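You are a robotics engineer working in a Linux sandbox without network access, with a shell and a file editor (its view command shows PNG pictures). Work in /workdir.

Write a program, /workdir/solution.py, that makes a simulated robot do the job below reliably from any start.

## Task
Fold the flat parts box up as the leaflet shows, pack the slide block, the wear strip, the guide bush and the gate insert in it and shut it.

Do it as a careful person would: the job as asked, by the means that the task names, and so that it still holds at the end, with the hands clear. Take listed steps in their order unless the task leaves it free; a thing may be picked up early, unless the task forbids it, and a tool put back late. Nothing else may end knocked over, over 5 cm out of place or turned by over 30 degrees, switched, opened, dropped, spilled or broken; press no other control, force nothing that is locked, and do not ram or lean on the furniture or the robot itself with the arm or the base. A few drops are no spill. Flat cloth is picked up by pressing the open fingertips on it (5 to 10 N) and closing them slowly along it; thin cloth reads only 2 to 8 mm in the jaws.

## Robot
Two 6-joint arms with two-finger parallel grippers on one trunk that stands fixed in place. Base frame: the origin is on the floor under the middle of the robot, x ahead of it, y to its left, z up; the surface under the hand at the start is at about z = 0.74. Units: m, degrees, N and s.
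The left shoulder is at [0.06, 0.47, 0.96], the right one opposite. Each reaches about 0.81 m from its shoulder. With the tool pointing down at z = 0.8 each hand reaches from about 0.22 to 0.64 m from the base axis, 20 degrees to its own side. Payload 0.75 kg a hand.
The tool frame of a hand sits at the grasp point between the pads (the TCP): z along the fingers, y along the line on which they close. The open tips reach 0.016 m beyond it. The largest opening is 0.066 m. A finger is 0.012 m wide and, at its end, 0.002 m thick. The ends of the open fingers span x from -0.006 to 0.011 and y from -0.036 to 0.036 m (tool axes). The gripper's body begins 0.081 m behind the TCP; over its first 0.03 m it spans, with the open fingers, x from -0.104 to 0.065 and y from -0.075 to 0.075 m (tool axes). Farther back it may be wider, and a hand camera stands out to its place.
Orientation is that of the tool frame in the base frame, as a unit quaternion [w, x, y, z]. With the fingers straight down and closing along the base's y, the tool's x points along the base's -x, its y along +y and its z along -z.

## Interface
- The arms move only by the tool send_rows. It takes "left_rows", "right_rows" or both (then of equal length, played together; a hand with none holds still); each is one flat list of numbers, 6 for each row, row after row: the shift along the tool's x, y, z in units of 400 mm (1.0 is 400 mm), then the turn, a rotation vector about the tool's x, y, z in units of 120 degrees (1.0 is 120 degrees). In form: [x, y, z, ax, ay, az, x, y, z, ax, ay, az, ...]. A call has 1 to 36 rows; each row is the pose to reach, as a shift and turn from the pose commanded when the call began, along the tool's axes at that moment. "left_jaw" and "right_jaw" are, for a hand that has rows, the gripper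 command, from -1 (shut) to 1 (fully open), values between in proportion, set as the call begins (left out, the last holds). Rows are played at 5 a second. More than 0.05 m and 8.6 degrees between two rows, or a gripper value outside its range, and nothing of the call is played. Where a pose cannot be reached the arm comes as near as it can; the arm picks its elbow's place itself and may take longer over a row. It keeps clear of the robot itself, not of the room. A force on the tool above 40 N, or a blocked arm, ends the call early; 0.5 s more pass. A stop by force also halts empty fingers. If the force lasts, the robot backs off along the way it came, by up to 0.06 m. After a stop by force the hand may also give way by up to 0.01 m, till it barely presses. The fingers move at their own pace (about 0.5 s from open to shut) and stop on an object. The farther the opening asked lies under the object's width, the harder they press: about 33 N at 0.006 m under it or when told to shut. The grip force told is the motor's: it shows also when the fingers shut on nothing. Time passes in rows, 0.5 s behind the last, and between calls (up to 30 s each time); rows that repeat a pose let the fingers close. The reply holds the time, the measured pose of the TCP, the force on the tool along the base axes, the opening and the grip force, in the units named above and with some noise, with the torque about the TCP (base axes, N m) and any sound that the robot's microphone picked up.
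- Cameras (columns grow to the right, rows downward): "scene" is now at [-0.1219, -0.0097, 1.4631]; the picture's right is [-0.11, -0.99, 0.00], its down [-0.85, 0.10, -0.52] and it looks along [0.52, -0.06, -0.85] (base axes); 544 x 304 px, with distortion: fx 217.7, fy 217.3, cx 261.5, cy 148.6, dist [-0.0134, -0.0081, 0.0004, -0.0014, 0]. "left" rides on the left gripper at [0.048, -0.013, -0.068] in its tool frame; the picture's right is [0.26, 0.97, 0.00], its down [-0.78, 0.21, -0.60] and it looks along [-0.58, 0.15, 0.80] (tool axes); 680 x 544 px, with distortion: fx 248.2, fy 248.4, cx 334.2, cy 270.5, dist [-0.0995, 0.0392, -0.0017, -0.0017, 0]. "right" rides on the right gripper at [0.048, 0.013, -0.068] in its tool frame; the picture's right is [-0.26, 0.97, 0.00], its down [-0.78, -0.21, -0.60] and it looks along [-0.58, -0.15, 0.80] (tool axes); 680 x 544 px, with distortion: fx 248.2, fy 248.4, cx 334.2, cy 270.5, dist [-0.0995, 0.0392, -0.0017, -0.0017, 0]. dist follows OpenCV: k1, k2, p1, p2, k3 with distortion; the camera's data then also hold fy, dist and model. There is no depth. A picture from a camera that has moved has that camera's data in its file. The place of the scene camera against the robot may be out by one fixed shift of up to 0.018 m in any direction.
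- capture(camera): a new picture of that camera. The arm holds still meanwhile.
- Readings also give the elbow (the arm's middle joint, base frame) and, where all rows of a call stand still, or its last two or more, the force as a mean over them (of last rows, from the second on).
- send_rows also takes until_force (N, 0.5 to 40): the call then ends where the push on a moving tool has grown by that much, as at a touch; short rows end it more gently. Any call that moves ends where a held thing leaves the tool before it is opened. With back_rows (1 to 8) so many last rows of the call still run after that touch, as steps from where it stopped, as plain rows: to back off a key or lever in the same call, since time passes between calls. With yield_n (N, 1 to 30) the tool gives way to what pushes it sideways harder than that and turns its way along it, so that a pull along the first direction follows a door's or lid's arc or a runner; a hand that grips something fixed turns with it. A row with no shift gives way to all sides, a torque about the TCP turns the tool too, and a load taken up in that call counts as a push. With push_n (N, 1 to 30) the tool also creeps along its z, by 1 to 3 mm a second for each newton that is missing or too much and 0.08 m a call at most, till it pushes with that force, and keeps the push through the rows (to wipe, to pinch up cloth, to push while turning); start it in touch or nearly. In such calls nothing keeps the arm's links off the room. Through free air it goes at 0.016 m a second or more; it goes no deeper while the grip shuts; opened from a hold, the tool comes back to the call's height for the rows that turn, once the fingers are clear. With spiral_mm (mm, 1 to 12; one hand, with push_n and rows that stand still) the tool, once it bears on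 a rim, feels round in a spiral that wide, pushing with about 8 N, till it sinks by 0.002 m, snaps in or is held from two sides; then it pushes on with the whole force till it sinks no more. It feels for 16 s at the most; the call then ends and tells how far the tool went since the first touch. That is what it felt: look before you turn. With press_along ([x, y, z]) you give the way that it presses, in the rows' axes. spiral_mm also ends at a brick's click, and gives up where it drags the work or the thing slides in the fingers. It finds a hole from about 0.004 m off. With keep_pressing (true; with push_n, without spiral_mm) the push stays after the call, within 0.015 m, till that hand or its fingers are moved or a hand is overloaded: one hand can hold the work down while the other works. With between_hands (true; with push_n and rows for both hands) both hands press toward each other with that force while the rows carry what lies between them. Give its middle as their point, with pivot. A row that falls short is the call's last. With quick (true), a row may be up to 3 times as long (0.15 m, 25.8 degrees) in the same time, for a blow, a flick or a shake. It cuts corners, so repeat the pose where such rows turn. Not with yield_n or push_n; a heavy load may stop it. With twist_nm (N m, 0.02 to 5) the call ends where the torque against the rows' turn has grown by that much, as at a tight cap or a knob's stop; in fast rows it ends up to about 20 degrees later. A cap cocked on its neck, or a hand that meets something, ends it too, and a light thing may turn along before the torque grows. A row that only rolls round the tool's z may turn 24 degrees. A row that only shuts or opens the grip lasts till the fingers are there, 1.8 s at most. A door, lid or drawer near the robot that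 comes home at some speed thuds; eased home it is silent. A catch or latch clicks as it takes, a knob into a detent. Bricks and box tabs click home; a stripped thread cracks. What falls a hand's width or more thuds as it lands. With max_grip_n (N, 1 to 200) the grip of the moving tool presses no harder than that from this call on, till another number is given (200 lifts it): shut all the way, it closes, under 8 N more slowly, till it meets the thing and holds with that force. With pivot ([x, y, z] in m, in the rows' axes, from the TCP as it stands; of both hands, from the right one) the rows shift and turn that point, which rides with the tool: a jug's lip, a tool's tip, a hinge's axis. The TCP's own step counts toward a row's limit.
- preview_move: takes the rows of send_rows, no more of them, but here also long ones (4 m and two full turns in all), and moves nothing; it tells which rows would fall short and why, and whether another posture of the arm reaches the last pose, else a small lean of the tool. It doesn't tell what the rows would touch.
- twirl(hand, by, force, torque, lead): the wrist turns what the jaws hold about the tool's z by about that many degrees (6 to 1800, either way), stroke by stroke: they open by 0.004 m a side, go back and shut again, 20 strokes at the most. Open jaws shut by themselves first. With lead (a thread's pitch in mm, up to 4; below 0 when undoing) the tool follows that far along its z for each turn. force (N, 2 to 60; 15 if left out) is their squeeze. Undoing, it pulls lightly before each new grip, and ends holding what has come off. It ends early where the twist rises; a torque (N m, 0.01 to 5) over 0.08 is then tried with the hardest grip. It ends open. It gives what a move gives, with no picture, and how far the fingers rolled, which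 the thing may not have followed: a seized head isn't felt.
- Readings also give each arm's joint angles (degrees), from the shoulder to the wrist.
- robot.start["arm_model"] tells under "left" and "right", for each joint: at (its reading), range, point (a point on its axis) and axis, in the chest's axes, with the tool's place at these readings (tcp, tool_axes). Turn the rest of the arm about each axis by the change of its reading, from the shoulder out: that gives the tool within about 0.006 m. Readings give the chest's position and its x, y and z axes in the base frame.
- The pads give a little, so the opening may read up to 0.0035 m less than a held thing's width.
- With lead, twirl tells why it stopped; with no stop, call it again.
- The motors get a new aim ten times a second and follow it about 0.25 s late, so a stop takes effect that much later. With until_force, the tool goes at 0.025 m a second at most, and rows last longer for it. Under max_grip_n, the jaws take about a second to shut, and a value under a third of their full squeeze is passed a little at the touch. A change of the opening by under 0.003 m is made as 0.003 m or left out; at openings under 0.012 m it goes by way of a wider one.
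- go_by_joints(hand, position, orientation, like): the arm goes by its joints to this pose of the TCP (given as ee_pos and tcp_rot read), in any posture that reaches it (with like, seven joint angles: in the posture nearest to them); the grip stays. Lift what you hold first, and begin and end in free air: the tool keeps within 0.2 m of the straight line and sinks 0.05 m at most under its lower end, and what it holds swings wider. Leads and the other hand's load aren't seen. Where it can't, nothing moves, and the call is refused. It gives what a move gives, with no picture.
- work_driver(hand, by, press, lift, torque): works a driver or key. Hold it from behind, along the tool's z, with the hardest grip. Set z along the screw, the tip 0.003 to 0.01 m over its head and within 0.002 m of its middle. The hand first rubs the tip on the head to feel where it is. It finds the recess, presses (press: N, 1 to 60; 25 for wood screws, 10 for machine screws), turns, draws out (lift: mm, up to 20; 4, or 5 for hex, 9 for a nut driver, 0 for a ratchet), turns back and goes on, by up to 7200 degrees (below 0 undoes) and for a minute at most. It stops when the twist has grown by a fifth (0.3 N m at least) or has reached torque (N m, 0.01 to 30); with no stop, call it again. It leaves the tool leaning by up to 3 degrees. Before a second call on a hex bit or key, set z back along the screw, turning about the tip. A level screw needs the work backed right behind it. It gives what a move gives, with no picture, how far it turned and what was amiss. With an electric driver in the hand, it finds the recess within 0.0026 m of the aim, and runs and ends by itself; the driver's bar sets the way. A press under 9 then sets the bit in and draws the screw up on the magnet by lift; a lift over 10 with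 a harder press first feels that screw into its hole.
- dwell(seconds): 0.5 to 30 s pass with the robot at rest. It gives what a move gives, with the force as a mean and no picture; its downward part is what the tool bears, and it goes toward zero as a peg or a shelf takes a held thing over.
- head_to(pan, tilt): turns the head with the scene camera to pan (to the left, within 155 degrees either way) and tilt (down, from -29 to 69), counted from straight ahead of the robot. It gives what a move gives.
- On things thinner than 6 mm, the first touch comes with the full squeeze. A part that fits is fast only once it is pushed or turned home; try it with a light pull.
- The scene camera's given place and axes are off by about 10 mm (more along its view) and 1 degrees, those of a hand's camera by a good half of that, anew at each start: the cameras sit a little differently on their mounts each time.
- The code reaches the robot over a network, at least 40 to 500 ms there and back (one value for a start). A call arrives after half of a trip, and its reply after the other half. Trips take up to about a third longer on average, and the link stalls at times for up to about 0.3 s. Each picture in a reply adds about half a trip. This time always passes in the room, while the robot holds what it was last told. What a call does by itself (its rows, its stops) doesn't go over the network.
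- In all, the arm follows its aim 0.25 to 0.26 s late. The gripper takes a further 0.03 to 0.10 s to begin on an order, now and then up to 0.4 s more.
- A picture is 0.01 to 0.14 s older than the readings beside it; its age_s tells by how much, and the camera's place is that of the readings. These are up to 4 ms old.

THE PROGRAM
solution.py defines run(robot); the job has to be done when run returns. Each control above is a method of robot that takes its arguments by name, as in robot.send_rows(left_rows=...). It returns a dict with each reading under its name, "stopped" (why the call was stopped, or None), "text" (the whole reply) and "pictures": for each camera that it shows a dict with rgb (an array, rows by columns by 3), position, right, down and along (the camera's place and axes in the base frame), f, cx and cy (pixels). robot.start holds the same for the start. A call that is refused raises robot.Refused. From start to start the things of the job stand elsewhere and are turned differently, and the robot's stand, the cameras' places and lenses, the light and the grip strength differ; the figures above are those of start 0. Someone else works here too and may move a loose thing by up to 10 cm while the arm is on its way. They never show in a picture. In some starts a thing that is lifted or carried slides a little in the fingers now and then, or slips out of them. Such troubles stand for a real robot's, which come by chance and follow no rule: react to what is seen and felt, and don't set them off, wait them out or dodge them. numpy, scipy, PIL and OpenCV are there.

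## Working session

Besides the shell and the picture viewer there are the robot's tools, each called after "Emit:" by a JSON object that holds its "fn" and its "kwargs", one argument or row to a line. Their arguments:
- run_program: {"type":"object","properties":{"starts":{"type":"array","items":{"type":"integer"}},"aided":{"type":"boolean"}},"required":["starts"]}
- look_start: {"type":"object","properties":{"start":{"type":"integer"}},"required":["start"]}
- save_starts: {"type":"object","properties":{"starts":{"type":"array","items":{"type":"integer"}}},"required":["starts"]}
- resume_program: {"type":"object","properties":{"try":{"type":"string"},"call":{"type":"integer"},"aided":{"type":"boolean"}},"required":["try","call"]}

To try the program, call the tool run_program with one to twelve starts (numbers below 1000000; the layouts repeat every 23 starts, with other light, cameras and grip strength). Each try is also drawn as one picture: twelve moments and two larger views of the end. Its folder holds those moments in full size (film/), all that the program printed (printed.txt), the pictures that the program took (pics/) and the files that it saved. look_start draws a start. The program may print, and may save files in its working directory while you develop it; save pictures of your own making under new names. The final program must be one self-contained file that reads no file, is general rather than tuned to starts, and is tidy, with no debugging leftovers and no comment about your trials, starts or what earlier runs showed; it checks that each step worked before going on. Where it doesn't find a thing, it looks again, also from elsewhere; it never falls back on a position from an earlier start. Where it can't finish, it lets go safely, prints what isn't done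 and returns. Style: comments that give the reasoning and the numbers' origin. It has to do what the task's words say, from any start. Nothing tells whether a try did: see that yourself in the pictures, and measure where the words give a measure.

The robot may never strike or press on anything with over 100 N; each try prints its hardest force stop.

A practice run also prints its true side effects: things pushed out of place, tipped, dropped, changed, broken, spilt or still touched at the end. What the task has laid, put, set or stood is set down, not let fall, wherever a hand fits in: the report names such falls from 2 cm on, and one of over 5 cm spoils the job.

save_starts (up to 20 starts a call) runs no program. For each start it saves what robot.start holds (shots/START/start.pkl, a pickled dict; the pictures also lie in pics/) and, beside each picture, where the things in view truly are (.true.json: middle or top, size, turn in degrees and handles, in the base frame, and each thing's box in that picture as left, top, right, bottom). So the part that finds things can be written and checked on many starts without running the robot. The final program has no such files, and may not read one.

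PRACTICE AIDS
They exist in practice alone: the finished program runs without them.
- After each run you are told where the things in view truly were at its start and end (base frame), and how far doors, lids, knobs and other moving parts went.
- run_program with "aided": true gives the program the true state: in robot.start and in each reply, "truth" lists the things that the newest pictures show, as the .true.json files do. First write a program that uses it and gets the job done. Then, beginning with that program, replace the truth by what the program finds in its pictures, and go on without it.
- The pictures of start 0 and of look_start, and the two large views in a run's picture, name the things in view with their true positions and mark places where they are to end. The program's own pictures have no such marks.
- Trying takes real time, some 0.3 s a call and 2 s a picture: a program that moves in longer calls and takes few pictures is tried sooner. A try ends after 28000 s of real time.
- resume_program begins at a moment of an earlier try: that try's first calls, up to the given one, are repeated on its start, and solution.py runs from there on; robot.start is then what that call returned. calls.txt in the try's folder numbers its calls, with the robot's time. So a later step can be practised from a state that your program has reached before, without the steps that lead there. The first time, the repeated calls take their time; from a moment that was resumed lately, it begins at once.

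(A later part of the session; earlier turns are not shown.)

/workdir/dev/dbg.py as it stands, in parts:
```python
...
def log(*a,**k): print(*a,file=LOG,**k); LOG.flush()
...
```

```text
truly, at the start (base frame, m): flat parts box middle [0.396, -0.147, 0.741], turned -107.0 degrees; slide block middle [0.434, 0.126, 0.761], turned 90.0 degrees; flat parts box inside top [0.398, -0.148, 0.743], turned -107.0 degrees; wear strip middle [0.521, 0.218, 0.76], turned 90.0 degrees; guide bush middle [0.434, 0.218, 0.761], turned 90.0 degrees; gate insert middle [0.521, 0.126, 0.76], turned 90.0 degrees; flat parts box front wall middle [0.304, -0.12, 0.741], turned to -0.0 degrees (shut 90.0, open 0.0); flat parts box wall top middle [0.278, -0.112, 0.741], turned to -0.0 degrees (shut 90.0, open 0.0); flat parts box left front ear middle [0.336, -0.008, 0.741], turned to -0.0 degrees (shut 90.0, open 0.0); grey kit board middle [0.486, 0.171, 0.746], turned 90.0 degrees; flat parts box inner wall middle [0.251, -0.104, 0.741], turned to 0.0 degrees (shut 90.0, open 0.0); flat parts box left side middle [0.43, -0.036, 0.741], turned to 0.0 degrees (shut 90.0, open 0.0); flat parts box right front ear middle [0.27, -0.231, 0.741], turned to -0.0 degrees (shut 90.0, open 0.0); flat parts box back wall middle [0.489, -0.175, 0.741], turned to -0.0 degrees (shut 90.0, open 0.0); flat parts box right side middle [0.363, -0.259, 0.741], turned to 0.0 degrees (shut 90.0, open 0.0); flat parts box left back ear middle [0.521, -0.064, 0.741], turned to 0.0 degrees (shut 90.0, open 0.0)
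truly, at the end (base frame, m): flat parts box middle [0.331, -0.107, 0.741], turned -154.0 degrees; slide block middle [0.373, -0.116, 0.752], turned 115.0 degrees; flat parts box inside top [0.331, -0.108, 0.743], turned -154.0 degrees; wear strip middle [0.31, -0.143, 0.751], turned 116.0 degrees; guide bush middle [0.349, -0.065, 0.752], turned 176.0 degrees; gate insert middle [0.286, -0.098, 0.751], turned 118.0 degrees; flat parts box right back ear middle [0.303, -0.196, 0.766], turned to 89.4 degrees (shut 90.0, open 0.0); flat parts box back wall middle [0.362, -0.172, 0.766], turned to 87.5 degrees (shut 90.0, open 0.0); grey kit board middle [0.486, 0.171, 0.746], turned 90.0 degrees; flat parts box right lid wing middle [0.255, -0.148, 0.771], turned to 93.3 degrees (shut 90.0, open 0.0); flat parts box right side middle [0.248, -0.146, 0.766], turned to 90.2 degrees (shut 90.0, open 0.0); flat parts box lid middle [0.334, -0.113, 0.79], turned to 93.3 degrees (shut 90.0, open 0.0); flat parts box left back ear middle [0.418, -0.141, 0.766], turned to 89.4 degrees (shut 90.0, open 0.0); blue t-shirt middle [0.593, -0.621, 0.786], its own corners (two of the hem, then the upper outer ends) [[0.636, -0.523, 0.742], [0.617, -0.555, 0.741], [0.552, -0.524, 0.771], [0.567, -0.525, 0.744]], the middle of its top edge [0.572, -0.68, 0.819], 12% lying open
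truly, parts that move: flat parts box front wall turns from 90 (shut) to 0 (open) degrees: -0 at the start, -1.3 to 90.6 on the way, 89.5 at the end; flat parts box wall top turns from 90 (shut) to 0 (open) degrees: -0 at the start, -0 to 81.3 on the way, 80.2 at the end; flat parts box left front ear turns from 90 (shut) to 0 (open) degrees: -0 at the start, -23.9 to 159.4 on the way, 89.6 at the end; flat parts box inner wall turns from 90 (shut) to 0 (open) degrees: 0 at the start, -0.2 to 140.6 on the way, 99.1 at the end; flat parts box left side turns from 90 (shut) to 0 (open) degrees: 0 at the start, 0 to 147.9 on the way, 89.5 at the end; flat parts box right front ear turns from 90 (shut) to 0 (open) degrees: -0 at the start, -24.4 to 156.5 on the way, 89.6 at the end; flat parts box back wall turns from 90 (shut) to 0 (open) degrees: -0 at the start, -1.8 to 90.5 on the way, 87.5 at the end; flat parts box right side turns from 90 (shut) to 0 (open) degrees: 0 at the start, 0 to 148.1 on the way, 90.2 at the end
pressing again: stopped in row 5 (left hand): the force on the tool passed its limit at 40 N (the readings are from after the stop); the commanded pose is now the measured one
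pressing again: stopped in row 5 (right hand): the force on the tool passed its limit at 40 N (the readings are from after the stop); the commanded pose is now the measured one
mishap: the slide block and its place are not both within reach
mishap: stopped in row 5 (left hand): the held thing left the tool; the commanded pose is now the measured one
mishap: the gate insert is not in the jaws
mishap: the lid has come down on a wall

start 86: the program ran to its end; ended at 1999 s after 1193 calls; force stops 2, the hardest at 40 N; side effects: none; picture: runs/080_start86/film.png
truly, at the start (base frame, m): flat parts box middle [0.513, -0.173, 0.741], turned 169.0 degrees; slide block middle [0.559, 0.168, 0.761], turned -170.0 degrees; flat parts box inside top [0.512, -0.174, 0.743], turned 169.0 degrees; wear strip middle [0.453, 0.237, 0.76], turned -170.0 degrees; guide bush middle [0.469, 0.152, 0.761], turned -170.0 degrees; gate insert middle [0.543, 0.254, 0.76], turned -170.0 degrees; grey kit board middle [0.506, 0.211, 0.746], turned -170.0 degrees; flat parts box right front ear middle [0.417, -0.055, 0.741], turned to -0.0 degrees (shut 90.0, open 0.0); flat parts box right side middle [0.398, -0.151, 0.741], turned to 0.0 degrees (shut 90.0, open 0.0); flat parts box right back ear middle [0.381, -0.245, 0.741], turned to 0.0 degrees (shut 90.0, open 0.0); flat parts box inner wall middle [0.541, -0.024, 0.741], turned to -0.0 degrees (shut 90.0, open 0.0); flat parts box front wall middle [0.531, -0.078, 0.741], turned to -0.0 degrees (shut 90.0, open 0.0); flat parts box wall top middle [0.536, -0.051, 0.741], turned to -0.0 degrees (shut 90.0, open 0.0); flat parts box right lid wing middle [0.373, -0.339, 0.741], turned to 0.0 degrees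 (shut 90.0, open 0.0); flat parts box back wall middle [0.494, -0.267, 0.741], turned to -0.0 degrees (shut 90.0, open 0.0)
truly, at the end (base frame, m): flat parts box middle [0.332, -0.106, 0.741], turned -156.0 degrees; slide block middle [0.376, -0.12, 0.752], turned 113.0 degrees; flat parts box inside top [0.333, -0.107, 0.743], turned -156.0 degrees; wear strip middle [0.313, -0.148, 0.751], turned -66.0 degrees; guide bush middle [0.354, -0.067, 0.752], turned -83.0 degrees; gate insert middle [0.289, -0.097, 0.751], turned -66.0 degrees; flat parts box right back ear middle [0.302, -0.194, 0.766], turned to 89.5 degrees (shut 90.0, open 0.0); flat parts box back wall middle [0.362, -0.172, 0.766], turned to 87.4 degrees (shut 90.0, open 0.0); grey kit board middle [0.505, 0.211, 0.746], turned -170.0 degrees; flat parts box right lid wing middle [0.255, -0.145, 0.772], turned to 93.0 degrees (shut 90.0, open 0.0); flat parts box right side middle [0.248, -0.143, 0.766], turned to 89.2 degrees (shut 90.0, open 0.0); flat parts box lid middle [0.335, -0.112, 0.79], turned to 92.7 degrees (shut 90.0, open 0.0); flat parts box left back ear middle [0.419, -0.142, 0.766], turned to 89.4 degrees (shut 90.0, open 0.0)
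truly, parts that move: flat parts box right front ear turns from 90 (shut) to 0 (open) degrees: -0 at the start, -25.7 to 157.5 on the way, 89.6 at the end; flat parts box right side turns from 90 (shut) to 0 (open) degrees: 0 at the start, -0.2 to 148.7 on the way, 89.2 at the end; flat parts box right back ear turns from 90 (shut) to 0 (open) degrees: 0 at the start, -25.8 to 158.6 on the way, 89.5 at the end; flat parts box inner wall turns from 90 (shut) to 0 (open) degrees: -0 at the start, -0.4 to 139.9 on the way, 97.4 at the end; flat parts box front wall turns from 90 (shut) to 0 (open) degrees: -0 at the start, -1.4 to 90.7 on the way, 89.5 at the end; flat parts box wall top turns from 90 (shut) to 0 (open) degrees: -0 at the start, -0.1 to 83.4 on the way, 81.7 at the end; flat parts box right lid wing turns from 90 (shut) to 0 (open) degrees: 0 at the start, 0 to 169.4 on the way, 93 at the end; flat parts box back wall turns from 90 (shut) to 0 (open) degrees: -0 at the start, -1.4 to 90.5 on the way, 87.4 at the end
mishap: stopped in row 1 (right hand): the force on the tool passed its limit at 40 N (the readings are from after the stop); the commanded pose is now the measured one
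mishap: stopped in row 3 (right hand): the force on the tool passed its limit at 40 N (the readings are from after the stop); the commanded pose is now the measured one
mishap: the box is not where the hands left it
mishap: stopped in row 6 (right hand): the held thing left the tool; the commanded pose is now the measured one
mishap: the gate insert is not in the jaws

start 87: the program ran to its end; ended at 1709 s after 1144 calls; force stops 1, the hardest at 40 N; side effects: none; picture: runs/080_start87/film.png
truly, at the start (base frame, m): flat parts box middle [0.332, -0.125, 0.741], turned -91.0 degrees; slide block middle [0.401, 0.233, 0.761], turned -32.0 degrees; flat parts box inside top [0.334, -0.125, 0.743], turned -91.0 degrees; wear strip middle [0.434, 0.111, 0.76], turned -32.0 degrees; guide bush middle [0.479, 0.185, 0.761], turned -32.0 degrees; gate insert middle [0.355, 0.159, 0.76], turned -32.0 degrees; flat parts box back wall middle [0.428, -0.126, 0.741], turned to -0.0 degrees (shut 90.0, open 0.0); flat parts box front wall middle [0.236, -0.124, 0.741], turned to -0.0 degrees (shut 90.0, open 0.0); flat parts box left side middle [0.333, -0.009, 0.741], turned to 0.0 degrees (shut 90.0, open 0.0); flat parts box wall top middle [0.208, -0.124, 0.741], turned to -0.0 degrees (shut 90.0, open 0.0); flat parts box right side middle [0.331, -0.241, 0.741], turned to 0.0 degrees (shut 90.0, open 0.0); flat parts box left back ear middle [0.429, -0.01, 0.741], turned to 0.0 degrees (shut 90.0, open 0.0); flat parts box left front ear middle [0.236, -0.008, 0.741], turned to -0.0 degrees (shut 90.0, open 0.0); flat parts box inner wall middle [0.181, -0.123, 0.741], turned to 0.0 degrees (shut 90.0, open 0.0); flat parts box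 right back ear middle [0.427, -0.242, 0.741], turned to 0.0 degrees (shut 90.0, open 0.0); flat parts box right front ear middle [0.233, -0.24, 0.741], turned to -0.0 degrees (shut 90.0, open 0.0)
truly, at the end (base frame, m): flat parts box middle [0.333, -0.102, 0.741], turned -155.0 degrees; slide block middle [0.379, -0.115, 0.752], turned 116.0 degrees; flat parts box inside top [0.334, -0.104, 0.743], turned -155.0 degrees; wear strip middle [0.315, -0.144, 0.751], turned -64.0 degrees; guide bush middle [0.354, -0.063, 0.752], turned 54.0 degrees; gate insert middle [0.292, -0.094, 0.751], turned 27.0 degrees; flat parts box right back ear middle [0.305, -0.192, 0.766], turned to 89.6 degrees (shut 90.0, open 0.0); grey kit board middle [0.412, 0.165, 0.746], turned -32.0 degrees; flat parts box back wall middle [0.365, -0.168, 0.766], turned to 87.4 degrees (shut 90.0, open 0.0); flat parts box right lid wing middle [0.256, -0.144, 0.772], turned to 87.8 degrees (shut 90.0, open 0.0); flat parts box right side middle [0.25, -0.142, 0.766], turned to 89.3 degrees (shut 90.0, open 0.0); flat parts box lid middle [0.336, -0.109, 0.79], turned to 92.9 degrees (shut 90.0, open 0.0); blue t-shirt middle [0.543, -0.621, 0.786], its own corners (two of the hem, then the upper outer ends) [[0.586, -0.523, 0.742], [0.567, -0.555, 0.741], [0.503, -0.524, 0.771], [0.517, -0.525, 0.744]], the middle of its top edge [0.522, -0.68, 0.819], 12% lying open; flat parts box left back ear middle [0.421, -0.137, 0.766], turned to 89.6 degrees (shut 90.0, open 0.0)
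truly, parts that move: flat parts box back wall turns from 90 (shut) to 0 (open) degrees: -0 at the start, -1.4 to 90.5 on the way, 87.4 at the end; flat parts box front wall turns from 90 (shut) to 0 (open) degrees: -0 at the start, -0.2 to 90.7 on the way, 89.5 at the end; flat parts box left side turns from 90 (shut) to 0 (open) degrees: 0 at the start, 0 to 146.7 on the way, 89.3 at the end; flat parts box wall top turns from 90 (shut) to 0 (open) degrees: -0 at the start, -9.2 to 81 on the way, 80.4 at the end; flat parts box right side turns from 90 (shut) to 0 (open) degrees: 0 at the start, 0 to 147.3 on the way, 89.3 at the end; flat parts box left back ear turns from 90 (shut) to 0 (open) degrees: 0 at the start, -19.8 to 161.1 on the way, 89.6 at the end; flat parts box left front ear turns from 90 (shut) to 0 (open) degrees: -0 at the start, -19.6 to 162.9 on the way, 89.6 at the end; flat parts box inner wall turns from 90 (shut) to 0 (open) degrees: 0 at the start, -0.1 to 134.9 on the way, 98.7 at the end
mishap: stopped in row 1 (right hand): the force on the tool passed its limit at 40 N (the readings are from after the stop); the commanded pose is now the measured one
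mishap: the inner wall did not come down between the fingers
mishap: the slide block and its place are not both within reach

start 88: the program ran to its end; ended at 1433 s after 922 calls; force stops 2, the hardest at 45 N; side effects: none; picture: runs/080_start88/film.png
truly, at the start (base frame, m): flat parts box middle [0.294, -0.247, 0.741], turned -63.0 degrees; slide block middle [0.456, 0.166, 0.761], turned -58.0 degrees; flat parts box inside top [0.295, -0.247, 0.743], turned -63.0 degrees; wear strip middle [0.43, 0.042, 0.76], turned -58.0 degrees; guide bush middle [0.504, 0.087, 0.761], turned -58.0 degrees; gate insert middle [0.382, 0.12, 0.76], turned -58.0 degrees; grey kit board middle [0.435, 0.1, 0.746], turned -58.0 degrees; flat parts box left side middle [0.242, -0.143, 0.741], turned to 0.0 degrees (shut 90.0, open 0.0); flat parts box left back ear middle [0.328, -0.101, 0.741], turned to 0.0 degrees (shut 90.0, open 0.0); flat parts box back wall middle [0.38, -0.204, 0.741], turned to -0.0 degrees (shut 90.0, open 0.0); flat parts box left lid wing middle [0.417, -0.068, 0.741], turned to 0.0 degrees (shut 90.0, open 0.0); flat parts box lid middle [0.462, -0.164, 0.741], turned to -0.0 degrees (shut 90.0, open 0.0); flat parts box left front ear middle [0.155, -0.187, 0.741], turned to -0.0 degrees (shut 90.0, open 0.0); flat parts box front wall middle [0.208, -0.29, 0.741], turned to -0.0 degrees (shut 90.0, open 0.0); flat parts box wall top middle [0.183, -0.303, 0.741], turned to -0.0 degrees (shut 90.0, open 0.0); flat parts box right back ear middle [0.431, -0.308, 0.741], turned to 0.0 degrees (shut 90.0, open 0.0)
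truly, at the end (base frame, m): flat parts box middle [0.31, -0.103, 0.741], turned -154.0 degrees; slide block middle [0.353, -0.11, 0.752], turned -64.0 degrees; flat parts box inside top [0.311, -0.105, 0.743], turned -154.0 degrees; wear strip middle [0.291, -0.142, 0.751], turned -63.0 degrees; guide bush middle [0.331, -0.063, 0.752], turned -33.0 degrees; gate insert middle [0.267, -0.092, 0.751], turned 25.0 degrees; flat parts box right back ear middle [0.282, -0.193, 0.766], turned to 89.7 degrees (shut 90.0, open 0.0); flat parts box back wall middle [0.342, -0.168, 0.766], turned to 87.4 degrees (shut 90.0, open 0.0); flat parts box right lid wing middle [0.234, -0.144, 0.772], turned to 90.6 degrees (shut 90.0, open 0.0); flat parts box lid middle [0.313, -0.109, 0.79], turned to 92.7 degrees (shut 90.0, open 0.0); flat parts box right side middle [0.228, -0.143, 0.766], turned to 89.2 degrees (shut 90.0, open 0.0); grey kit board middle [0.435, 0.1, 0.746], turned -58.0 degrees; flat parts box left back ear middle [0.398, -0.137, 0.766], turned to 89.7 degrees (shut 90.0, open 0.0)
truly, parts that move: flat parts box left side turns from 90 (shut) to 0 (open) degrees: 0 at the start, 0 to 146.8 on the way, 89.2 at the end; flat parts box left back ear turns from 90 (shut) to 0 (open) degrees: 0 at the start, -20.6 to 160.4 on the way, 89.7 at the end; flat parts box back wall turns from 90 (shut) to 0 (open) degrees: -0 at the start, -1.3 to 90.5 on the way, 87.4 at the end; flat parts box left lid wing turns from 90 (shut) to 0 (open) degrees: 0 at the start, 0 to 169.8 on the way, 90.8 at the end; flat parts box lid turns from 90 (shut) to 0 (open) degrees: -0 at the start, -0.4 to 92.7 on the way, 92.7 at the end; flat parts box left front ear turns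 from 90 (shut) to 0 (open) degrees: -0 at the start, -20.4 to 159.1 on the way, 89.8 at the end; flat parts box front wall turns from 90 (shut) to 0 (open) degrees: -0 at the start, -1.1 to 90.7 on the way, 89.5 at the end; flat parts box wall top turns from 90 (shut) to 0 (open) degrees: -0 at the start, -0 to 80.1 on the way, 78.1 at the end
mishap: stopped in row 1 (right hand): the force on the tool passed its limit at 45 N (the readings are from after the stop); the commanded pose is now the measured one
mishap: stopped in row 6 (right hand): the held thing left the tool; the commanded pose is now the measured one
mishap: stopped in row 3 (right hand): the force on the tool passed its limit at 40 N (the readings are from after the stop); the commanded pose is now the measured one
mishap: the slide block and its place are not both within reach

start 90: the program ran to its end; ended at 1524 s after 876 calls; force stops 0; side effects: none; picture: runs/080_start90/film.png
truly, at the start (base frame, m): flat parts box middle [0.315, -0.232, 0.741], turned -71.0 degrees; slide block middle [0.499, 0.037, 0.761], turned 164.0 degrees; flat parts box inside top [0.317, -0.232, 0.743], turned -71.0 degrees; wear strip middle [0.436, 0.147, 0.76], turned 164.0 degrees; guide bush middle [0.411, 0.063, 0.761], turned 164.0 degrees; gate insert middle [0.524, 0.121, 0.76], turned 164.0 degrees; grey kit board middle [0.471, 0.1, 0.746], turned 164.0 degrees; flat parts box left back ear middle [0.368, -0.092, 0.741], turned to 0.0 degrees (shut 90.0, open 0.0); flat parts box left lid wing middle [0.461, -0.071, 0.741], turned to 0.0 degrees (shut 90.0, open 0.0); flat parts box left side middle [0.278, -0.122, 0.741], turned to 0.0 degrees (shut 90.0, open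 0.0); flat parts box back wall middle [0.406, -0.201, 0.741], turned to -0.0 degrees (shut 90.0, open 0.0); flat parts box right side middle [0.352, -0.342, 0.741], turned to 0.0 degrees (shut 90.0, open 0.0); flat parts box front wall middle [0.224, -0.263, 0.741], turned to -0.0 degrees (shut 90.0, open 0.0); flat parts box right back ear middle [0.443, -0.311, 0.741], turned to 0.0 degrees (shut 90.0, open 0.0); flat parts box wall top middle [0.197, -0.272, 0.741], turned to -0.0 degrees (shut 90.0, open 0.0); flat parts box right front ear middle [0.26, -0.373, 0.741], turned to -0.0 degrees (shut 90.0, open 0.0)
truly, at the end (base frame, m): flat parts box middle [0.339, -0.155, 0.741], turned -158.0 degrees; slide block middle [0.38, -0.165, 0.752], turned 21.0 degrees; flat parts box inside top [0.339, -0.156, 0.743], turned -158.0 degrees; wear strip middle [0.317, -0.194, 0.751], turned 111.0 degrees; guide bush middle [0.361, -0.117, 0.752], turned 35.0 degrees; gate insert middle [0.298, -0.146, 0.751], turned -157.0 degrees; flat parts box right back ear middle [0.304, -0.242, 0.766], turned to 89.6 degrees (shut 90.0, open 0.0); flat parts box back wall middle [0.366, -0.222, 0.766], turned to 87.5 degrees (shut 90.0, open 0.0); flat parts box right lid wing middle [0.259, -0.191, 0.771], turned to 89.6 degrees (shut 90.0, open 0.0); flat parts box lid middle [0.341, -0.161, 0.79], turned to 93.3 degrees (shut 90.0, open 0.0); flat parts box right side middle [0.253, -0.189, 0.766], turned to 89.4 degrees (shut 90.0, open 0.0); flat parts box left back ear middle [0.424, -0.194, 0.766], turned to 89.4 degrees (shut 90.0, open 0.0); grey kit board middle [0.47, 0.101, 0.746], turned 163.0 degrees; flat parts box left lid wing middle [0.421, -0.126, 0.771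], turned to 88.6 degrees (shut 90.0, open 0.0); flat parts box wall top middle [0.313, -0.091, 0.791], turned to 82.0 degrees (shut 90.0, open 0.0); flat parts box right front ear middle [0.255, -0.115, 0.766], turned to 89.6 degrees (shut 90.0, open 0.0)
truly, parts that move: flat parts box left back ear turns from 90 (shut) to 0 (open) degrees: 0 at the start, -21.8 to 157.5 on the way, 89.4 at the end; flat parts box left lid wing turns from 90 (shut) to 0 (open) degrees: 0 at the start, -0.1 to 162.9 on the way, 88.6 at the end; flat parts box left side turns from 90 (shut) to 0 (open) degrees: 0 at the start, 0 to 147 on the way, 89.4 at the end; flat parts box back wall turns from 90 (shut) to 0 (open) degrees: -0 at the start, -2.7 to 90.5 on the way, 87.5 at the end; flat parts box right side turns from 90 (shut) to 0 (open) degrees: 0 at the start, 0 to 146.9 on the way, 89.4 at the end; flat parts box front wall turns from 90 (shut) to 0 (open) degrees: -0 at the start, -1.3 to 90.6 on the way, 89.5 at the end; flat parts box right back ear turns from 90 (shut) to 0 (open) degrees: 0 at the start, -21.8 to 157.3 on the way, 89.6 at the end; flat parts box wall top turns from 90 (shut) to 0 (open) degrees: -0 at the start, -0 to 83.1 on the way, 82 at the end
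mishap: stopped in row 5 (right hand): the held thing left the tool; the commanded pose is now the measured one

start 91: the program ran to its end; ended at 1584 s after 1023 calls; force stops 0; side effects: none; picture: runs/080_start91/film.png
truly, at the start (base frame, m): flat parts box middle [0.38, -0.129, 0.741], turned -104.0 degrees; slide block middle [0.464, 0.238, 0.761], turned -55.0 degrees; flat parts box inside top [0.382, -0.129, 0.743], turned -104.0 degrees; wear strip middle [0.445, 0.112, 0.76], turned -55.0 degrees; guide bush middle [0.516, 0.162, 0.761], turned -55.0 degrees; gate insert middle [0.393, 0.188, 0.76], turned -55.0 degrees; flat parts box front wall middle [0.287, -0.106, 0.741], turned to -0.0 degrees (shut 90.0, open 0.0); flat parts box wall top middle [0.26, -0.099, 0.741], turned to -0.0 degrees (shut 90.0, open 0.0); flat parts box inner wall middle [0.233, -0.093, 0.741], turned to 0.0 degrees (shut 90.0, open 0.0); flat parts box left front ear middle [0.313, 0.007, 0.741], turned to -0.0 degrees (shut 90.0, open 0.0); flat parts box right front ear middle [0.258, -0.219, 0.741], turned to -0.0 degrees (shut 90.0, open 0.0); flat parts box left side middle [0.408, -0.016, 0.741], turned to 0.0 degrees (shut 90.0, open 0.0); grey kit board middle [0.447, 0.171, 0.746], turned -55.0 degrees; flat parts box right side middle [0.353, -0.242, 0.741], turned to 0.0 degrees (shut 90.0, open 0.0); flat parts box back wall middle [0.474, -0.152, 0.741], turned to -0.0 degrees (shut 90.0, open 0.0); flat parts box left back ear middle [0.501, -0.039, 0.741], turned to 0.0 degrees (shut 90.0, open 0.0)
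truly, at the end (base frame, m): flat parts box middle [0.337, -0.104, 0.741], turned -155.0 degrees; slide block middle [0.383, -0.115, 0.752], turned -64.0 degrees; flat parts box inside top [0.338, -0.105, 0.743], turned -155.0 degrees; wear strip middle [0.319, -0.145, 0.751], turned -64.0 degrees; guide bush middle [0.358, -0.067, 0.752], turned 30.0 degrees; gate insert middle [0.296, -0.097, 0.751], turned 24.0 degrees; flat parts box right back ear middle [0.308, -0.193, 0.766], turned to 89.6 degrees (shut 90.0, open 0.0); grey kit board middle [0.447, 0.171, 0.746], turned -55.0 degrees; flat parts box back wall middle [0.368, -0.17, 0.766], turned to 87.4 degrees (shut 90.0, open 0.0); flat parts box right lid wing middle [0.26, -0.145, 0.771], turned to 88.9 degrees (shut 90.0, open 0.0); flat parts box right side middle [0.254, -0.143, 0.766], turned to 89.3 degrees (shut 90.0, open 0.0); blue t-shirt middle [0.543, -0.621, 0.786], its own corners (two of the hem, then the upper outer ends) [[0.586, -0.523, 0.742], [0.567, -0.555, 0.741], [0.503, -0.524, 0.771], [0.517, -0.525, 0.744]], the middle of its top edge [0.522, -0.68, 0.819], 12% lying open; flat parts box lid middle [0.34, -0.11, 0.79], turned to 93.1 degrees (shut 90.0, open 0.0); flat parts box left back ear middle [0.424, -0.139, 0.766], turned to 89.6 degrees (shut 90.0, open 0.0)
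truly, parts that move: flat parts box front wall turns from 90 (shut) to 0 (open) degrees: -0 at the start, -1.5 to 90.7 on the way, 89.5 at the end; flat parts box wall top turns from 90 (shut) to 0 (open) degrees: -0 at the start, -0 to 82.8 on the way, 80.9 at the end; flat parts box inner wall turns from 90 (shut) to 0 (open) degrees: 0 at the start, -0.6 to 136.6 on the way, 98.2 at the end; flat parts box left front ear turns from 90 (shut) to 0 (open) degrees: -0 at the start, -19.1 to 157.8 on the way, 89.6 at the end; flat parts box right front ear turns from 90 (shut) to 0 (open) degrees: -0 at the start, -19.5 to 156.4 on the way, 89.6 at the end; flat parts box left side turns from 90 (shut) to 0 (open) degrees: 0 at the start, 0 to 146 on the way, 89.3 at the end; flat parts box right side turns from 90 (shut) to 0 (open) degrees: 0 at the start, 0 to 146.6 on the way, 89.3 at the end; flat parts box back wall turns from 90 (shut) to 0 (open) degrees: -0 at the start, -1.4 to 90.5 on the way, 87.4 at the end
mishap: the slide block and its place are not both within reach

start 77: the program ran to its end; ended at 1747 s after 1098 calls; force stops 1, the hardest at 40 N; side effects: none; picture: runs/080_start77/film.png
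truly, at the start (base frame, m): flat parts box middle [0.445, -0.307, 0.741], turned -167.0 degrees; slide block middle [0.335, 0.089, 0.761], turned 17.0 degrees; flat parts box inside top [0.446, -0.308, 0.743], turned -167.0 degrees; wear strip middle [0.448, 0.032, 0.76], turned 17.0 degrees; guide bush middle [0.423, 0.115, 0.761], turned 17.0 degrees; gate insert middle [0.36, 0.006, 0.76], turned 17.0 degrees; flat parts box right front ear middle [0.31, -0.238, 0.741], turned to -0.0 degrees (shut 90.0, open 0.0); grey kit board middle [0.393, 0.052, 0.746], turned 17.0 degrees; flat parts box right side middle [0.332, -0.333, 0.741], turned to 0.0 degrees (shut 90.0, open 0.0); flat parts box front wall middle [0.423, -0.213, 0.741], turned to -0.0 degrees (shut 90.0, open 0.0); flat parts box wall top middle [0.417, -0.186, 0.741], turned to -0.0 degrees (shut 90.0, open 0.0); flat parts box inner wall middle [0.411, -0.159, 0.741], turned to -0.0 degrees (shut 90.0, open 0.0); flat parts box right back ear middle [0.354, -0.426, 0.741], turned to 0.0 degrees (shut 90.0, open 0.0); flat parts box back wall middle [0.467, -0.4, 0.741], turned to -0.0 degrees (shut 90.0, open 0.0); flat parts box left front ear middle [0.536, -0.185, 0.741], turned to -0.0 degrees (shut 90.0, open 0.0); flat parts box left side middle [0.558, -0.28, 0.741], turned to 0.0 degrees (shut 90.0, open 0.0)
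truly, at the end (base frame, m): flat parts box middle [0.333, -0.156, 0.741], turned -164.0 degrees; slide block middle [0.376, -0.169, 0.752], turned -74.0 degrees; flat parts box inside top [0.334, -0.157, 0.743], turned -164.0 degrees; wear strip middle [0.308, -0.193, 0.751], turned -74.0 degrees; guide bush middle [0.359, -0.122, 0.752], turned 92.0 degrees; gate insert middle [0.295, -0.142, 0.751], turned 16.0 degrees; flat parts box right back ear middle [0.291, -0.239, 0.766], turned to 89.7 degrees (shut 90.0, open 0.0); flat parts box back wall middle [0.354, -0.226, 0.766], turned to 87.4 degrees (shut 90.0, open 0.0); flat parts box lid middle [0.335, -0.163, 0.79], turned to 92.9 degrees (shut 90.0, open 0.0); flat parts box right lid wing middle [0.251, -0.184, 0.772], turned to 89.2 degrees (shut 90.0, open 0.0); flat parts box right side middle [0.245, -0.181, 0.766], turned to 89.3 degrees (shut 90.0, open 0.0); flat parts box wall top middle [0.314, -0.09, 0.791], turned to 77.3 degrees (shut 90.0, open 0.0); flat parts box left side middle [0.422, -0.13, 0.766], turned to 89.3 degrees (shut 90.0, open 0.0); flat parts box right front ear middle [0.254, -0.107, 0.766], turned to 89.6 degrees (shut 90.0, open 0.0); flat parts box lid flap middle [0.317, -0.098, 0.77], turned to 86.8 degrees (shut 90.0, open 0.0); flat parts box inner wall middle [0.315, -0.094, 0.768], turned to 101.7 degrees (shut 90.0, open 0.0)
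truly, parts that move: flat parts box right front ear turns from 90 (shut) to 0 (open) degrees: -0 at the start, -21.6 to 158.4 on the way, 89.6 at the end; flat parts box right side turns from 90 (shut) to 0 (open) degrees: 0 at the start, 0 to 146.8 on the way, 89.3 at the end; flat parts box front wall turns from 90 (shut) to 0 (open) degrees: -0 at the start, -0.6 to 90.7 on the way, 89.6 at the end; flat parts box wall top turns from 90 (shut) to 0 (open) degrees: -0 at the start, -6.1 to 80.8 on the way, 77.3 at the end; flat parts box inner wall turns from 90 (shut) to 0 (open) degrees: -0 at the start, -0.3 to 139.1 on the way, 101.7 at the end; flat parts box right back ear turns from 90 (shut) to 0 (open) degrees: 0 at the start, -21.8 to 156.6 on the way, 89.7 at the end; flat parts box back wall turns from 90 (shut) to 0 (open) degrees: -0 at the start, -1.5 to 90.5 on the way, 87.4 at the end; flat parts box left front ear turns from 90 (shut) to 0 (open) degrees: -0 at the start, -18.9 to 154.7 on the way, 89.6 at the end
mishap: stopped in row 6 (right hand): the held thing left the tool; the commanded pose is now the measured one
mishap: stopped in row 10 (right hand): the force on the tool passed its limit at 40 N (the readings are from after the stop); the commanded pose is now the measured one
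mishap: the inner wall did not come down between the fingers
```

```bash
cd /workdir; rm -rf dev/src_080; cp -r src dev/src_080; python3 dev/show.py 80 8 8 | grep -v -E "slide to|route room|tight|^ grip|seen .* \| \[[0-9 y-]*\]$|pressed|eased|opened|^ slid|STEP|STOP|pump front" | sed -E 's/\[[0-9]+ -?[0-9]+ y-[0-9]+\]//; s/ (LBE|LFE|RFE|RBE)[-+=][0-9]+//g' | awk '/^ B\[/{gsub(/ A\[[^]]*\]/,""); gsub(/ \[[^]]*\]$/,""); gsub(/ B/,""); printf "%s",$0; p=1; next} {if(p)print ""; p=0; print}' | cut -c1-210
```

```text
== 080_start69
 seen 554 fit 0.95 doubt 0 err -0 -0 -0 WT-4 |  FW=24
 roll
[-110 33] w66[-73 52. ] w66[-118 22] w65
 seen 597 fit 0.94 doubt 0 err 0 -1 0 WT-3 |  LS=92 FW=37
[-111 32] w66[-74 50] w66
 seen 605 fit 0.82 doubt 1 err -3 -1 1 WT-3 |  RS=79 FW=83
[-78 49] w65[-78 50] w58[-78 50] w51[-83. 47] w48[-83 47] w48[-86 45] w47[-83 38] w46
 MISHAP stopped in row 4 (right hand): the force on the tool passed its limit at 40 N ; 
 seen 626 fit 0.91 doubt 0 err 0 -0 -0 |  RS=82 LS=83 FW=43
 roll
[-110 33] w66[-73 51] w66
 seen 661 fit 0.83 doubt 1 err -2 -2 1 |  LS=92 FW=85
[-77 49] w66[-77 49] w58[-81 48] w52[-83 47] w48[-83 47] w48[-87. 46] w47[-83 37] w45[-76 31] w42[-74 30] w42
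 MISHAP the inner wall did not come down between the fingers
 seen 683 fit 0.97 doubt 0 err -0 -1 1 |  LS=83 FW=46 IW=69
 roll
[-108 34] w66[-73. 51.] w66
 seen 721 fit 0.84 doubt 2 err -2 -1 1 |  LS=92 FW=85
[-77 49] w66[-77 49] w58[-77 49] w50[-77 49] w41[-76 50] w34[-78 47] w33[-71 34. ] w20[-69 24] w18[-68 21] w13
 SABOTAGE
 seen 755 fit 0.88 doubt 0 err 1 0 1 FW+4 WT-4 |  LS=84 FW=52 WT=32 IW=76
 roll
[-99 35. ] w66[-72 45] w66
 seen 792 fit 0.88 doubt 1 err -3 -1 -0 WT-5 IW+4 |  LS=92 FW=84 IW=73
[-77 44] w66[-76 46] w58[-77 45. ] w50[-77 43] w42[-75 45. ] w33[-73 41. ] w33[-69. 34] w21[-69 21] w12[-68 18] w8
 SOUND 825 heard: click, click
 seen 839 fit 0.97 doubt 0 err 0 -0 0 |  RS=89 LS=89 FW=90 WT=79 IW=100
== 080_start71
 seen 508 fit 0.97 doubt 0 err -2 0 -1 |  FW=19 WT=4
 roll
[-109 31] w66[-71 56] w66[-118 20] w65
 seen 548 fit 0.95 doubt 0 err -1 -1 -1 |  LS=92 FW=39
[-107 34] w66[-72 50] w66
 seen 558 fit 0.88 doubt 1 err -4 -0 -0 |  RS=80 FW=85
[-76 50] w66[-77 50] w58[-76 51] w50[-77 51. ] w42[-75. 52.] w33[-77 49. ] w33[-69 35] w20[-68 27] w17[-68 24] w12
 SOUND 590 heard: click, click
 seen 604 fit 0.98 doubt 0 err -0 1 -0 |  RS=89 LS=89 FW=90 WT=82 IW=97
== 080_start72
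 seen 451 fit 0.96 doubt 0 err -1 -1 0 |  FW=18
 roll
[-109 33] w66[-69 58. ] w66[-117 22] w66
 seen 493 fit 0.90 doubt 0 err -0 -1 0 |  LS=92 FW=35
[-107 35] w66[-73. 51] w66
 seen 501 fit 0.84 doubt 1 err -4 -0 0 |  RS=78 FW=86
[-77 49] w66[-75 51] w58[-75 52] w50[-77 49] w42[-74 51. ] w33[-76 47] w33[-70 34] w22[-68. 25] w17[-68. 23] w12
 SABOTAGE
 SOUND 525 heard: thud
 seen 532 fit 0.89 doubt 0 err 0 -0 -1 |  RS=84 LS=83 FW=52 WT=32 IW=77
 roll
[-100 34] w66[-73 47. ] w66
 seen 553 fit 0.88 doubt 2 err -2 -1 -0 |  RS=82 LS=92 FW=86 IW=74
[-77 44] w66[-77 45] w58[-78 43] w50[-78. 43] w42[-76 44] w34[-73 40] w34[-70 30] w21[-69 18] w11[-69 19] w8
 SOUND 578 heard: click, click
 seen 591 fit 0.98 doubt 0 err 0 -0 0 |  RS=89 LS=89 FW=90 WT=80 IW=100
== 080_start75
 seen 348 fit 0.95 doubt 0 err 1 2 1 FW+3 WT-4 |  FW=21
 roll
[-111 31] w66[-72 52] w66[-119 22] w66
 seen 389 fit 0.93 doubt 0 err 1 -0 1 WT-4 |  LS=92 FW=38
[-110 32] w66[-73 51] w66
 seen 399 fit 0.80 doubt 2 err -3 -0 0 WT-3 |  RS=80 FW=84
[-77 49] w66[-78 49] w58[-77 49] w50[-76 49] w41[-74 49] w34[-78 47] w34[-71 34] w21[-69 25] w15[-69 23. ] w10
 SOUND 434 heard: click, click
 seen 448 fit 0.98 doubt 0 err 1 1 0 |  RS=89 LS=89 FW=90 WT=80 IW=99
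== 080_start77
 seen 481 fit 0.95 doubt 0 err -1 -1 -1 |  FW=16
 seen 501 fit 0.94 doubt 0 err -0 -1 -1 |  LS=80 FW=29
 roll
[-111 33] w66[-73 51] w66[-120. 21] w66
 seen 542 fit 0.90 doubt 1 err 0 -1 -1 |  LS=92 FW=37
[-109 34. ] w66[-74 51] w66
 seen 550 fit 0.76 doubt 1 err -3 -1 -0 |  RS=80 FW=84
[-78. 50] w66[-77 51] w58[-77 50] w52[-81 49] w51[-81 49] w51[-85 46] w46[-82 37] w45[-75 31. ] w41[-74. 29] w41
 MISHAP the inner wall did not come down between the fingers
 seen 572 fit 0.86 doubt 0 err 0 -1 -1 WT+13 IW-12 WRONG |  RS=85 LS=82 FW=48 IW=73
 roll
[-108 33] w66[-73 51] w66
 seen 614 fit 0.81 doubt 1 err -2 -1 -1 FW-4 WT+14 IW-10 WRONG |  LS=92 FW=85
[-76 51] w66[-76 51] w58[-77 51] w50[-75 50] w41[-73 51] w34[-79 46] w34[-70 34] w19[-69 25. ] w17[-69 22] w12
 SOUND 645 heard: click, click
 seen 659 fit 0.95 doubt 0 err 1 -0 -1 |  RS=89 LS=89 FW=90 WT=79 IW=100
== 080_start81
 seen 478 fit 0.97 doubt 0 err 0 0 -0 WT-5 IW+3 |  FW=17
 seen 515 fit 0.93 doubt 0 err -1 -0 0 WT-6 |  RS=78 FW=36
 roll
[-107 34] w66[-71 50] w66
 seen 556 fit 0.80 doubt 1 err -2 -1 0 FW+4 WT-5 |  LS=92 FW=81
[-78 49] w66[-77 49] w58[-79 48] w51[-81 47] w48[-81 47] w47[-86 46. ] w47[-83 38. ] w46[-77 33] w44[-75 32] w43
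 MISHAP the inner wall did not come down between the fingers
 seen 578 fit 0.91 doubt 0 err 0 1 0 |  RS=82 LS=83 FW=44
 roll
[-110 33] w66[-72 51] w66
 seen 617 fit 0.81 doubt 1 err -1 -1 0 |  RS=80 LS=92 FW=82
[-78 49] w66[-79 49] w58[-78 49] w52[-82 47] w51[-82 47] w51[-80 47] w34[-71. 38] w25[-67 28] w16[-66 27] w14
 MISHAP the inner wall did not come down between the fingers
 seen 641 fit 0.93 doubt 0 err 0 -0 0 WT+7 IW-7 |  RS=82 LS=83 FW=52 WT=28 IW=76
 roll
[-101 35. ] w65[-72 46] w66
 seen 677 fit 0.83 doubt 2 err -1 -1 -0 WT+7 |  RS=80 LS=92 FW=84 IW=72
[-76 45] w66[-76 46] w58[-76. 46] w50[-77 43] w42[-75 44] w34[-73 42] w34[-69 33] w23[-69 23] w15[-68 19. ] w8
 SOUND 713 heard: click, click
 seen 727 fit 0.96 doubt 0 err 1 1 -0 |  RS=89 LS=89 FW=90 WT=82 IW=98
== 080_start83
 seen 380 fit 0.95 doubt 0 err -0 0 0 WT-4 |  FW=22 WT=5
 roll
[-110 32] w65[-72 53. ] w65[-118. 22.] w65
 seen 425 fit 0.93 doubt 0 err -0 -1 0 WT-4 |  LS=92 FW=38
[-109 33] w65[-72 51] w65
 seen 433 fit 0.83 doubt 1 err -1 -0 1 WT-4 |  RS=80 FW=86
[-76 50. ] w65[-76 50] w58[-76 51] w50[-77 49] w41[-76 49] w34[-77 47. ] w34[-72 34] w22[-70 23. ] w14[-70 20] w9
 SOUND 500 heard: thud
 seen 507 fit 0.88 doubt 0 err 0 1 0 |  RS=84 LS=84 FW=52 WT=39 IW=75
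 roll
[-100 34. ] w65[-73. 45] w65
 seen 528 fit 0.89 doubt 2 err -2 -0 1 IW+7 |  LS=92 FW=86 IW=69
[-77 44] w65[-76 45] w58[-76 44] w50[-80 42] w42[-76 44. ] w34[-74 41] w34[-70 30] w22[-70 19] w10[-70. 19] w8
 seen 599 fit 0.89 doubt 0 err 0 0 1 |  LS=84 FW=52 IW=75
 roll
[-100 34] w65[-73 46] w65
 seen 620 fit 0.90 doubt 2 err -3 -0 1 IW+8 |  LS=92 FW=84 WT=37 IW=69
[-76 44] w65[-77 44] w58[-77 44] w50[-77 43] w42[-75 44] w34[-73 40] w34[-69 31] w20[-69 18] w10[-68 19] w8
 SOUND 642 heard: click, click
 seen 656 fit 0.98 doubt 0 err -1 0 0 |  RS=89 FW=90 WT=81 IW=98
== 080_start86
 MISHAP stopped in row 3 (right hand): the force on the tool passed its limit at 40 N ; 
 seen 445 fit 0.97 doubt 1 err 1 -2 0 WT-4 |  LS=86 WT=5
 seen 482 fit 0.96 doubt 0 err 1 -2 0 WT-4 |  FW=18
 roll
[-109 32] w66[-69 54] w66[-119 20] w66
 seen 521 fit 0.65 doubt 1 err 0 -3 0 WT-4 |  LS=92 FW=13
 MISHAP the box is not where the hands left it
 seen 534 fit 0.78 doubt 1 err -0 -2 0 LS+23 WRONG |  LS=68
 seen 571 fit 0.97 doubt 0 err 1 -2 0 |  LS=84 FW=36
 roll
[-107 34] w66[-72 51] w66
 seen 609 fit 0.83 doubt 1 err -2 -3 1 |  RS=80 LS=92 FW=81
[-78 49] w66[-76 50] w58[-77 49] w50[-76 48] w42[-75. 49] w34[-77 46] w34[-68 34] w21[-67. 26] w16[-66 22] w10
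 SOUND 638 heard: click, click
 seen 652 fit 0.98 doubt 0 err 1 -1 0 |  RS=89 LS=90 FW=90 WT=82 IW=97
== 080_start87
 seen 463 fit 0.98 doubt 0 err -0 -0 0 |  FW=18
 roll
[-109 32] w65[-71 52] w65[-117 21] w65
 seen 505 fit 0.88 doubt 1 err 0 -1 -0 |  LS=92 FW=37
[-112 31] w65[-74 50] w65
 seen 515 fit 0.82 doubt 1 err -5 -0 0 FW+4 |  RS=76 FW=82
[-78 50. ] w65[-78 49] w58[-79 50] w51[-82 48] w47[-82 48] w47[-83. 49] w47[-82 38] w46[-75 32] w43[-74 32. ] w42
 MISHAP the inner wall did not come down between the fingers
 seen 537 fit 0.82 doubt 0 err -0 0 -1 IW-3 |  RS=82 LS=82 FW=44
 roll
[-111 32] w65[-72 51] w65
 seen 576 fit 0.81 doubt 2 err -3 -2 0 WT+3 |  RS=78 LS=92 FW=84
[-77 49] w65[-77 50] w58[-78 49] w52[-80 48] w50[-81 48] w50[-70 54] w34[-69 35] w20[-68 28] w17[-68 24] w10
 SABOTAGE
 SOUND 602 heard: thud
 seen 609 fit 0.92 doubt 0 err 0 -1 0 WT+5 IW-4 |  RS=82 LS=82 FW=52 WT=33 IW=76
 roll
[-101 33] w65[-72 45] w65
 seen 648 fit 0.85 doubt 8 err -3 -0 -0 FW+5 WT+6 |  LS=92 FW=85 WT=31 IW=70
[-77 44] w65[-78 44] w58[-77 45] w50[-77 44] w42[-74 46] w33[-73 41] w33[-70 32. ] w21[-70 18] w10[-70. 19.] w8
 SOUND 671 heard: click, click
 seen 684 fit 0.98 doubt 0 err -0 -0 -0 |  RS=89 LS=89 FW=90 WT=81 IW=98
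== 080_start88
 MISHAP stopped in row 3 (right hand): the force on the tool passed its limit at 40 N ; 
 seen 417 fit 0.96 doubt 0 err -1 1 -0 WT-4 |  FW=23
 roll
[-109 33] w66[-72 51] w66[-117 21] w65
 seen 456 fit 0.94 doubt 0 err 0 -0 -1 WT-4 |  LS=92 FW=38
[-107 34] w65[-73 50] w66
 seen 464 fit 0.74 doubt 1 err -2 -0 -0 WT-4 |  RS=79 FW=85
[-77. 49] w66[-77 49] w58[-76 50] w50[-76 49] w42[-74 50] w33[-76 48] w33[-70 35. ] w20[-68 26] w17[-68 23] w13
 SOUND 497 heard: click, click
 seen 510 fit 0.96 doubt 0 err 2 1 -1 |  RS=89 LS=89 FW=90 WT=80 IW=99
== 080_start90
 seen 347 fit 0.96 doubt 0 err -2 1 0 WT-5 |  FW=22 WT=5
 roll
[-113 31] w66[-68 51] w66[-118 22] w66
 seen 384 fit 0.93 doubt 0 err 0 -1 -1 WT-5 |  LS=92 FW=44
[-109 35] w66[-70 51] w66
 seen 395 fit 0.80 doubt 1 err 0 -1 -0 WT-4 |  RS=81 FW=90
[-73 49] w66[-74 49] w58[-73 49] w50[-73 49] w42[-72 49] w34[-77. 48] w34[-72 36] w22[-71 25] w15[-71 22] w8
 SOUND 416 heard: click, click
 seen 430 fit 0.95 doubt 0 err 0 1 -0 |  RS=89 WT=82 IW=97
== 080_start91
 seen 462 fit 0.94 doubt 0 err 0 0 0 FW+3 WT-6 |  FW=22 WT=6
 roll
[-108 32] w65[-71 51] w65[-118 20] w65
 seen 508 fit 0.90 doubt 0 err -0 -1 0 WT-6 IW+3 |  LS=92 FW=37
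[-110 32] w65[-74 51. ] w65
 seen 520 fit 0.83 doubt 1 err 1 -2 0 WT-6 |  RS=79 FW=82
[-79 49] w65[-78 50] w58[-79 50] w50[-78 49] w41[-75 50] w33[-79. 47] w33[-73 32] w22[-70 24] w16[-70 21] w11
 SOUND 543 heard: click, click
 seen 557 fit 0.97 doubt 0 err 0 0 0 |  RS=89 FW=90 WT=81 IW=98
```

```bash
cd /workdir && python3 dev/show.py 80:83 8 8 | grep -E "roll|pressed|eased|opened|^ slid |STOP|SOUND" | cut -c1-150; python3 - <<'EOF'
import glob,re
for d in sorted(glob.glob('/workdir/runs/080_*')):
    out=''
    for l in open(d+'/log.txt'):
        if l.startswith(' roll'): out+=' R'
        elif 'pressed' in l: out+=' P'
        elif '     slid' in l: out+='s'
        elif 'SOUND' in l and 'click' in l: out+='!'
    print(d[-7:],out)
EOF
```

```text
STEP 8 roll the front wall and lock its tabs call 342 t=582 real 1383
 roll
 pressed 8 [3 -8 19] [1. -3. 0]
 eased 8 [4. -10. 19] [0 -3 0]
 slid B[-70 10] A[-60 10] w9 [3 -9 21] [-2 1 6. ]
 opened B[-67 28] A[-55 28] w12 [3 -7 21]
 eased 10 [3 -7 22] [0 -5 1]
 slid B[-68. 11] A[-57 11] w10 [3 -7 22] [-0 -0 10. ]
 opened B[-67 20] A[-56 20] w10 [2 -2 27]
 pressed 8 [4 -10 20. ] [2 -3. -1]
 eased 8 [4 -11. 19] [2 -3 -1]
 slid B[-68 10. ] A[-59 10] w9 [2 -7 19] [-0 0 7. ]
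 opened B[-66 26] A[-54 26] w12 [2 -6 21]
 eased 8 [2 -6 21] [5 -5 2]
 slid B[-65 18] A[-56 18] w8 [1 -7 19] [-6 -3 24]
 opened B[-66 27] A[-55 28. ] w11 [1 -6 20]
 pressed 8 [1. -3 20] [4. -5 2]
 eased 8 [1 -2 22] [4. -5 2]
 slid B[-66 11] A[-57 11] w9 [3 -9 23] [2 1 6]
 STOP 1, the hardest at 40 N / stopped in row 5 (left hand): the force on the tool passed its limit at 40 N ; 
 pressed 8 [0 -0 21] [5 -5 4]
 eased 8 [0 -0 22] [5 -5 4]
 slid B[-63 21] A[-55 21] w8 [1 -4 21] [-6 -7 33]
 opened B[-66 25] A[-56 25] w10 [0 -3 25]
 eased 8 [1 -2 24] [6 -5 5]
 slid B[-65 16] A[-57. 16] w8 [0 -4 23. ] [-4 -2 20]
 opened B[-66 25] A[-54 25] w12 [1 -2 24]
 SOUND 500 heard: thud
 roll
 STOP 1, the hardest at 40 N / stopped in row 4 (right hand): the held thing left the tool; 
 pressed 8 [-0 0 23] [1 -3. 0]
 eased 8 [-0 0 24] [1 -3 0]
 slid B[-69 17] A[-59 18. ] w9 [-0 -0 20] [-2 0 9]
 opened B[-65 34] A[-53 34] w12 [0. -0 23]
 eased 9 [-0 0 24] [0 -4. 1]
 slid B[-65 19] A[-54 19] w10 [-0 -0 23] [0 0 11]
 opened B[-66 28. ] A[-56 28] w10 [-0 1 28]
 pressed 8 [0 -4 18] [5. -5 5. ]
 eased 8 [-0 -1 19] [5. -5 5. ]
 slid B[-63 16] A[-54 16] w9 [-0 -0 21] [0 -0 5]
 opened B[-64 31] A[-53 31] w11 [-0 -1 21]
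 eased 8 [-0 -1 21] [5 -6 5]
 slid B[-62 19] A[-54. 19] w8 [-0 -1 20] [-0 -0 11]
 opened B[-64 32] A[-51 32] w12 [-0 -0 21]
 pressed 8 [1 -4 22] [2 -4 4]
 eased 8 [1 -4 22] [3. -4 4]
 slid B[-65 18] A[-55 18] w9 [0 -4 23. ] [1 2 5]
 opened B[-67 31] A[-54 31] w12 [-0 -3 23]
 eased 8 [1 -4 23] [4 -5 5]
 slid B[-62 21] A[-54. 21] w8 [1 -4 22] [-3 -1 17]
 opened B[-64. 32] A[-51 32] w12 [0 -3 23]
 pressed 8 [2 -8 19] [3 -4 4]
 eased 8 [2 -8. 19] [3 -5 4]
 STOP 2, the hardest at 40 N / stopped in row 5 (right hand): the force on the tool passed its limit at 40 N ; 
 roll
 STOP 2, the hardest at 40 N / stopped in row 4 (right hand): the held thing left the tool; 
 pressed 8 [2 -6 22] [1 -2 0]
 eased 8 [2. -5 23] [1 -2 0]
 SOUND 642 heard: click, click
 slid B[-68 13] A[-58 13] w9 [3 -8 20] [-3 1 5]
 opened B[-62 31] A[-50 31] w11 [3 -6 21]
start69  R R R R Pss P!s
start71  R Pss P!s
start72  R R Ps!
start75  R Pss P!s
start77  R R Pss P!s
start81  R R R Pss P!s
start83  R Pss Pss Ps Pss R Pss Pss Pss P R P!s
start86  R R Pss P!s
start87  R R R Ps!
start88  R Pss Ps!
start90  R Ps!s
start91  R Ps!s
```

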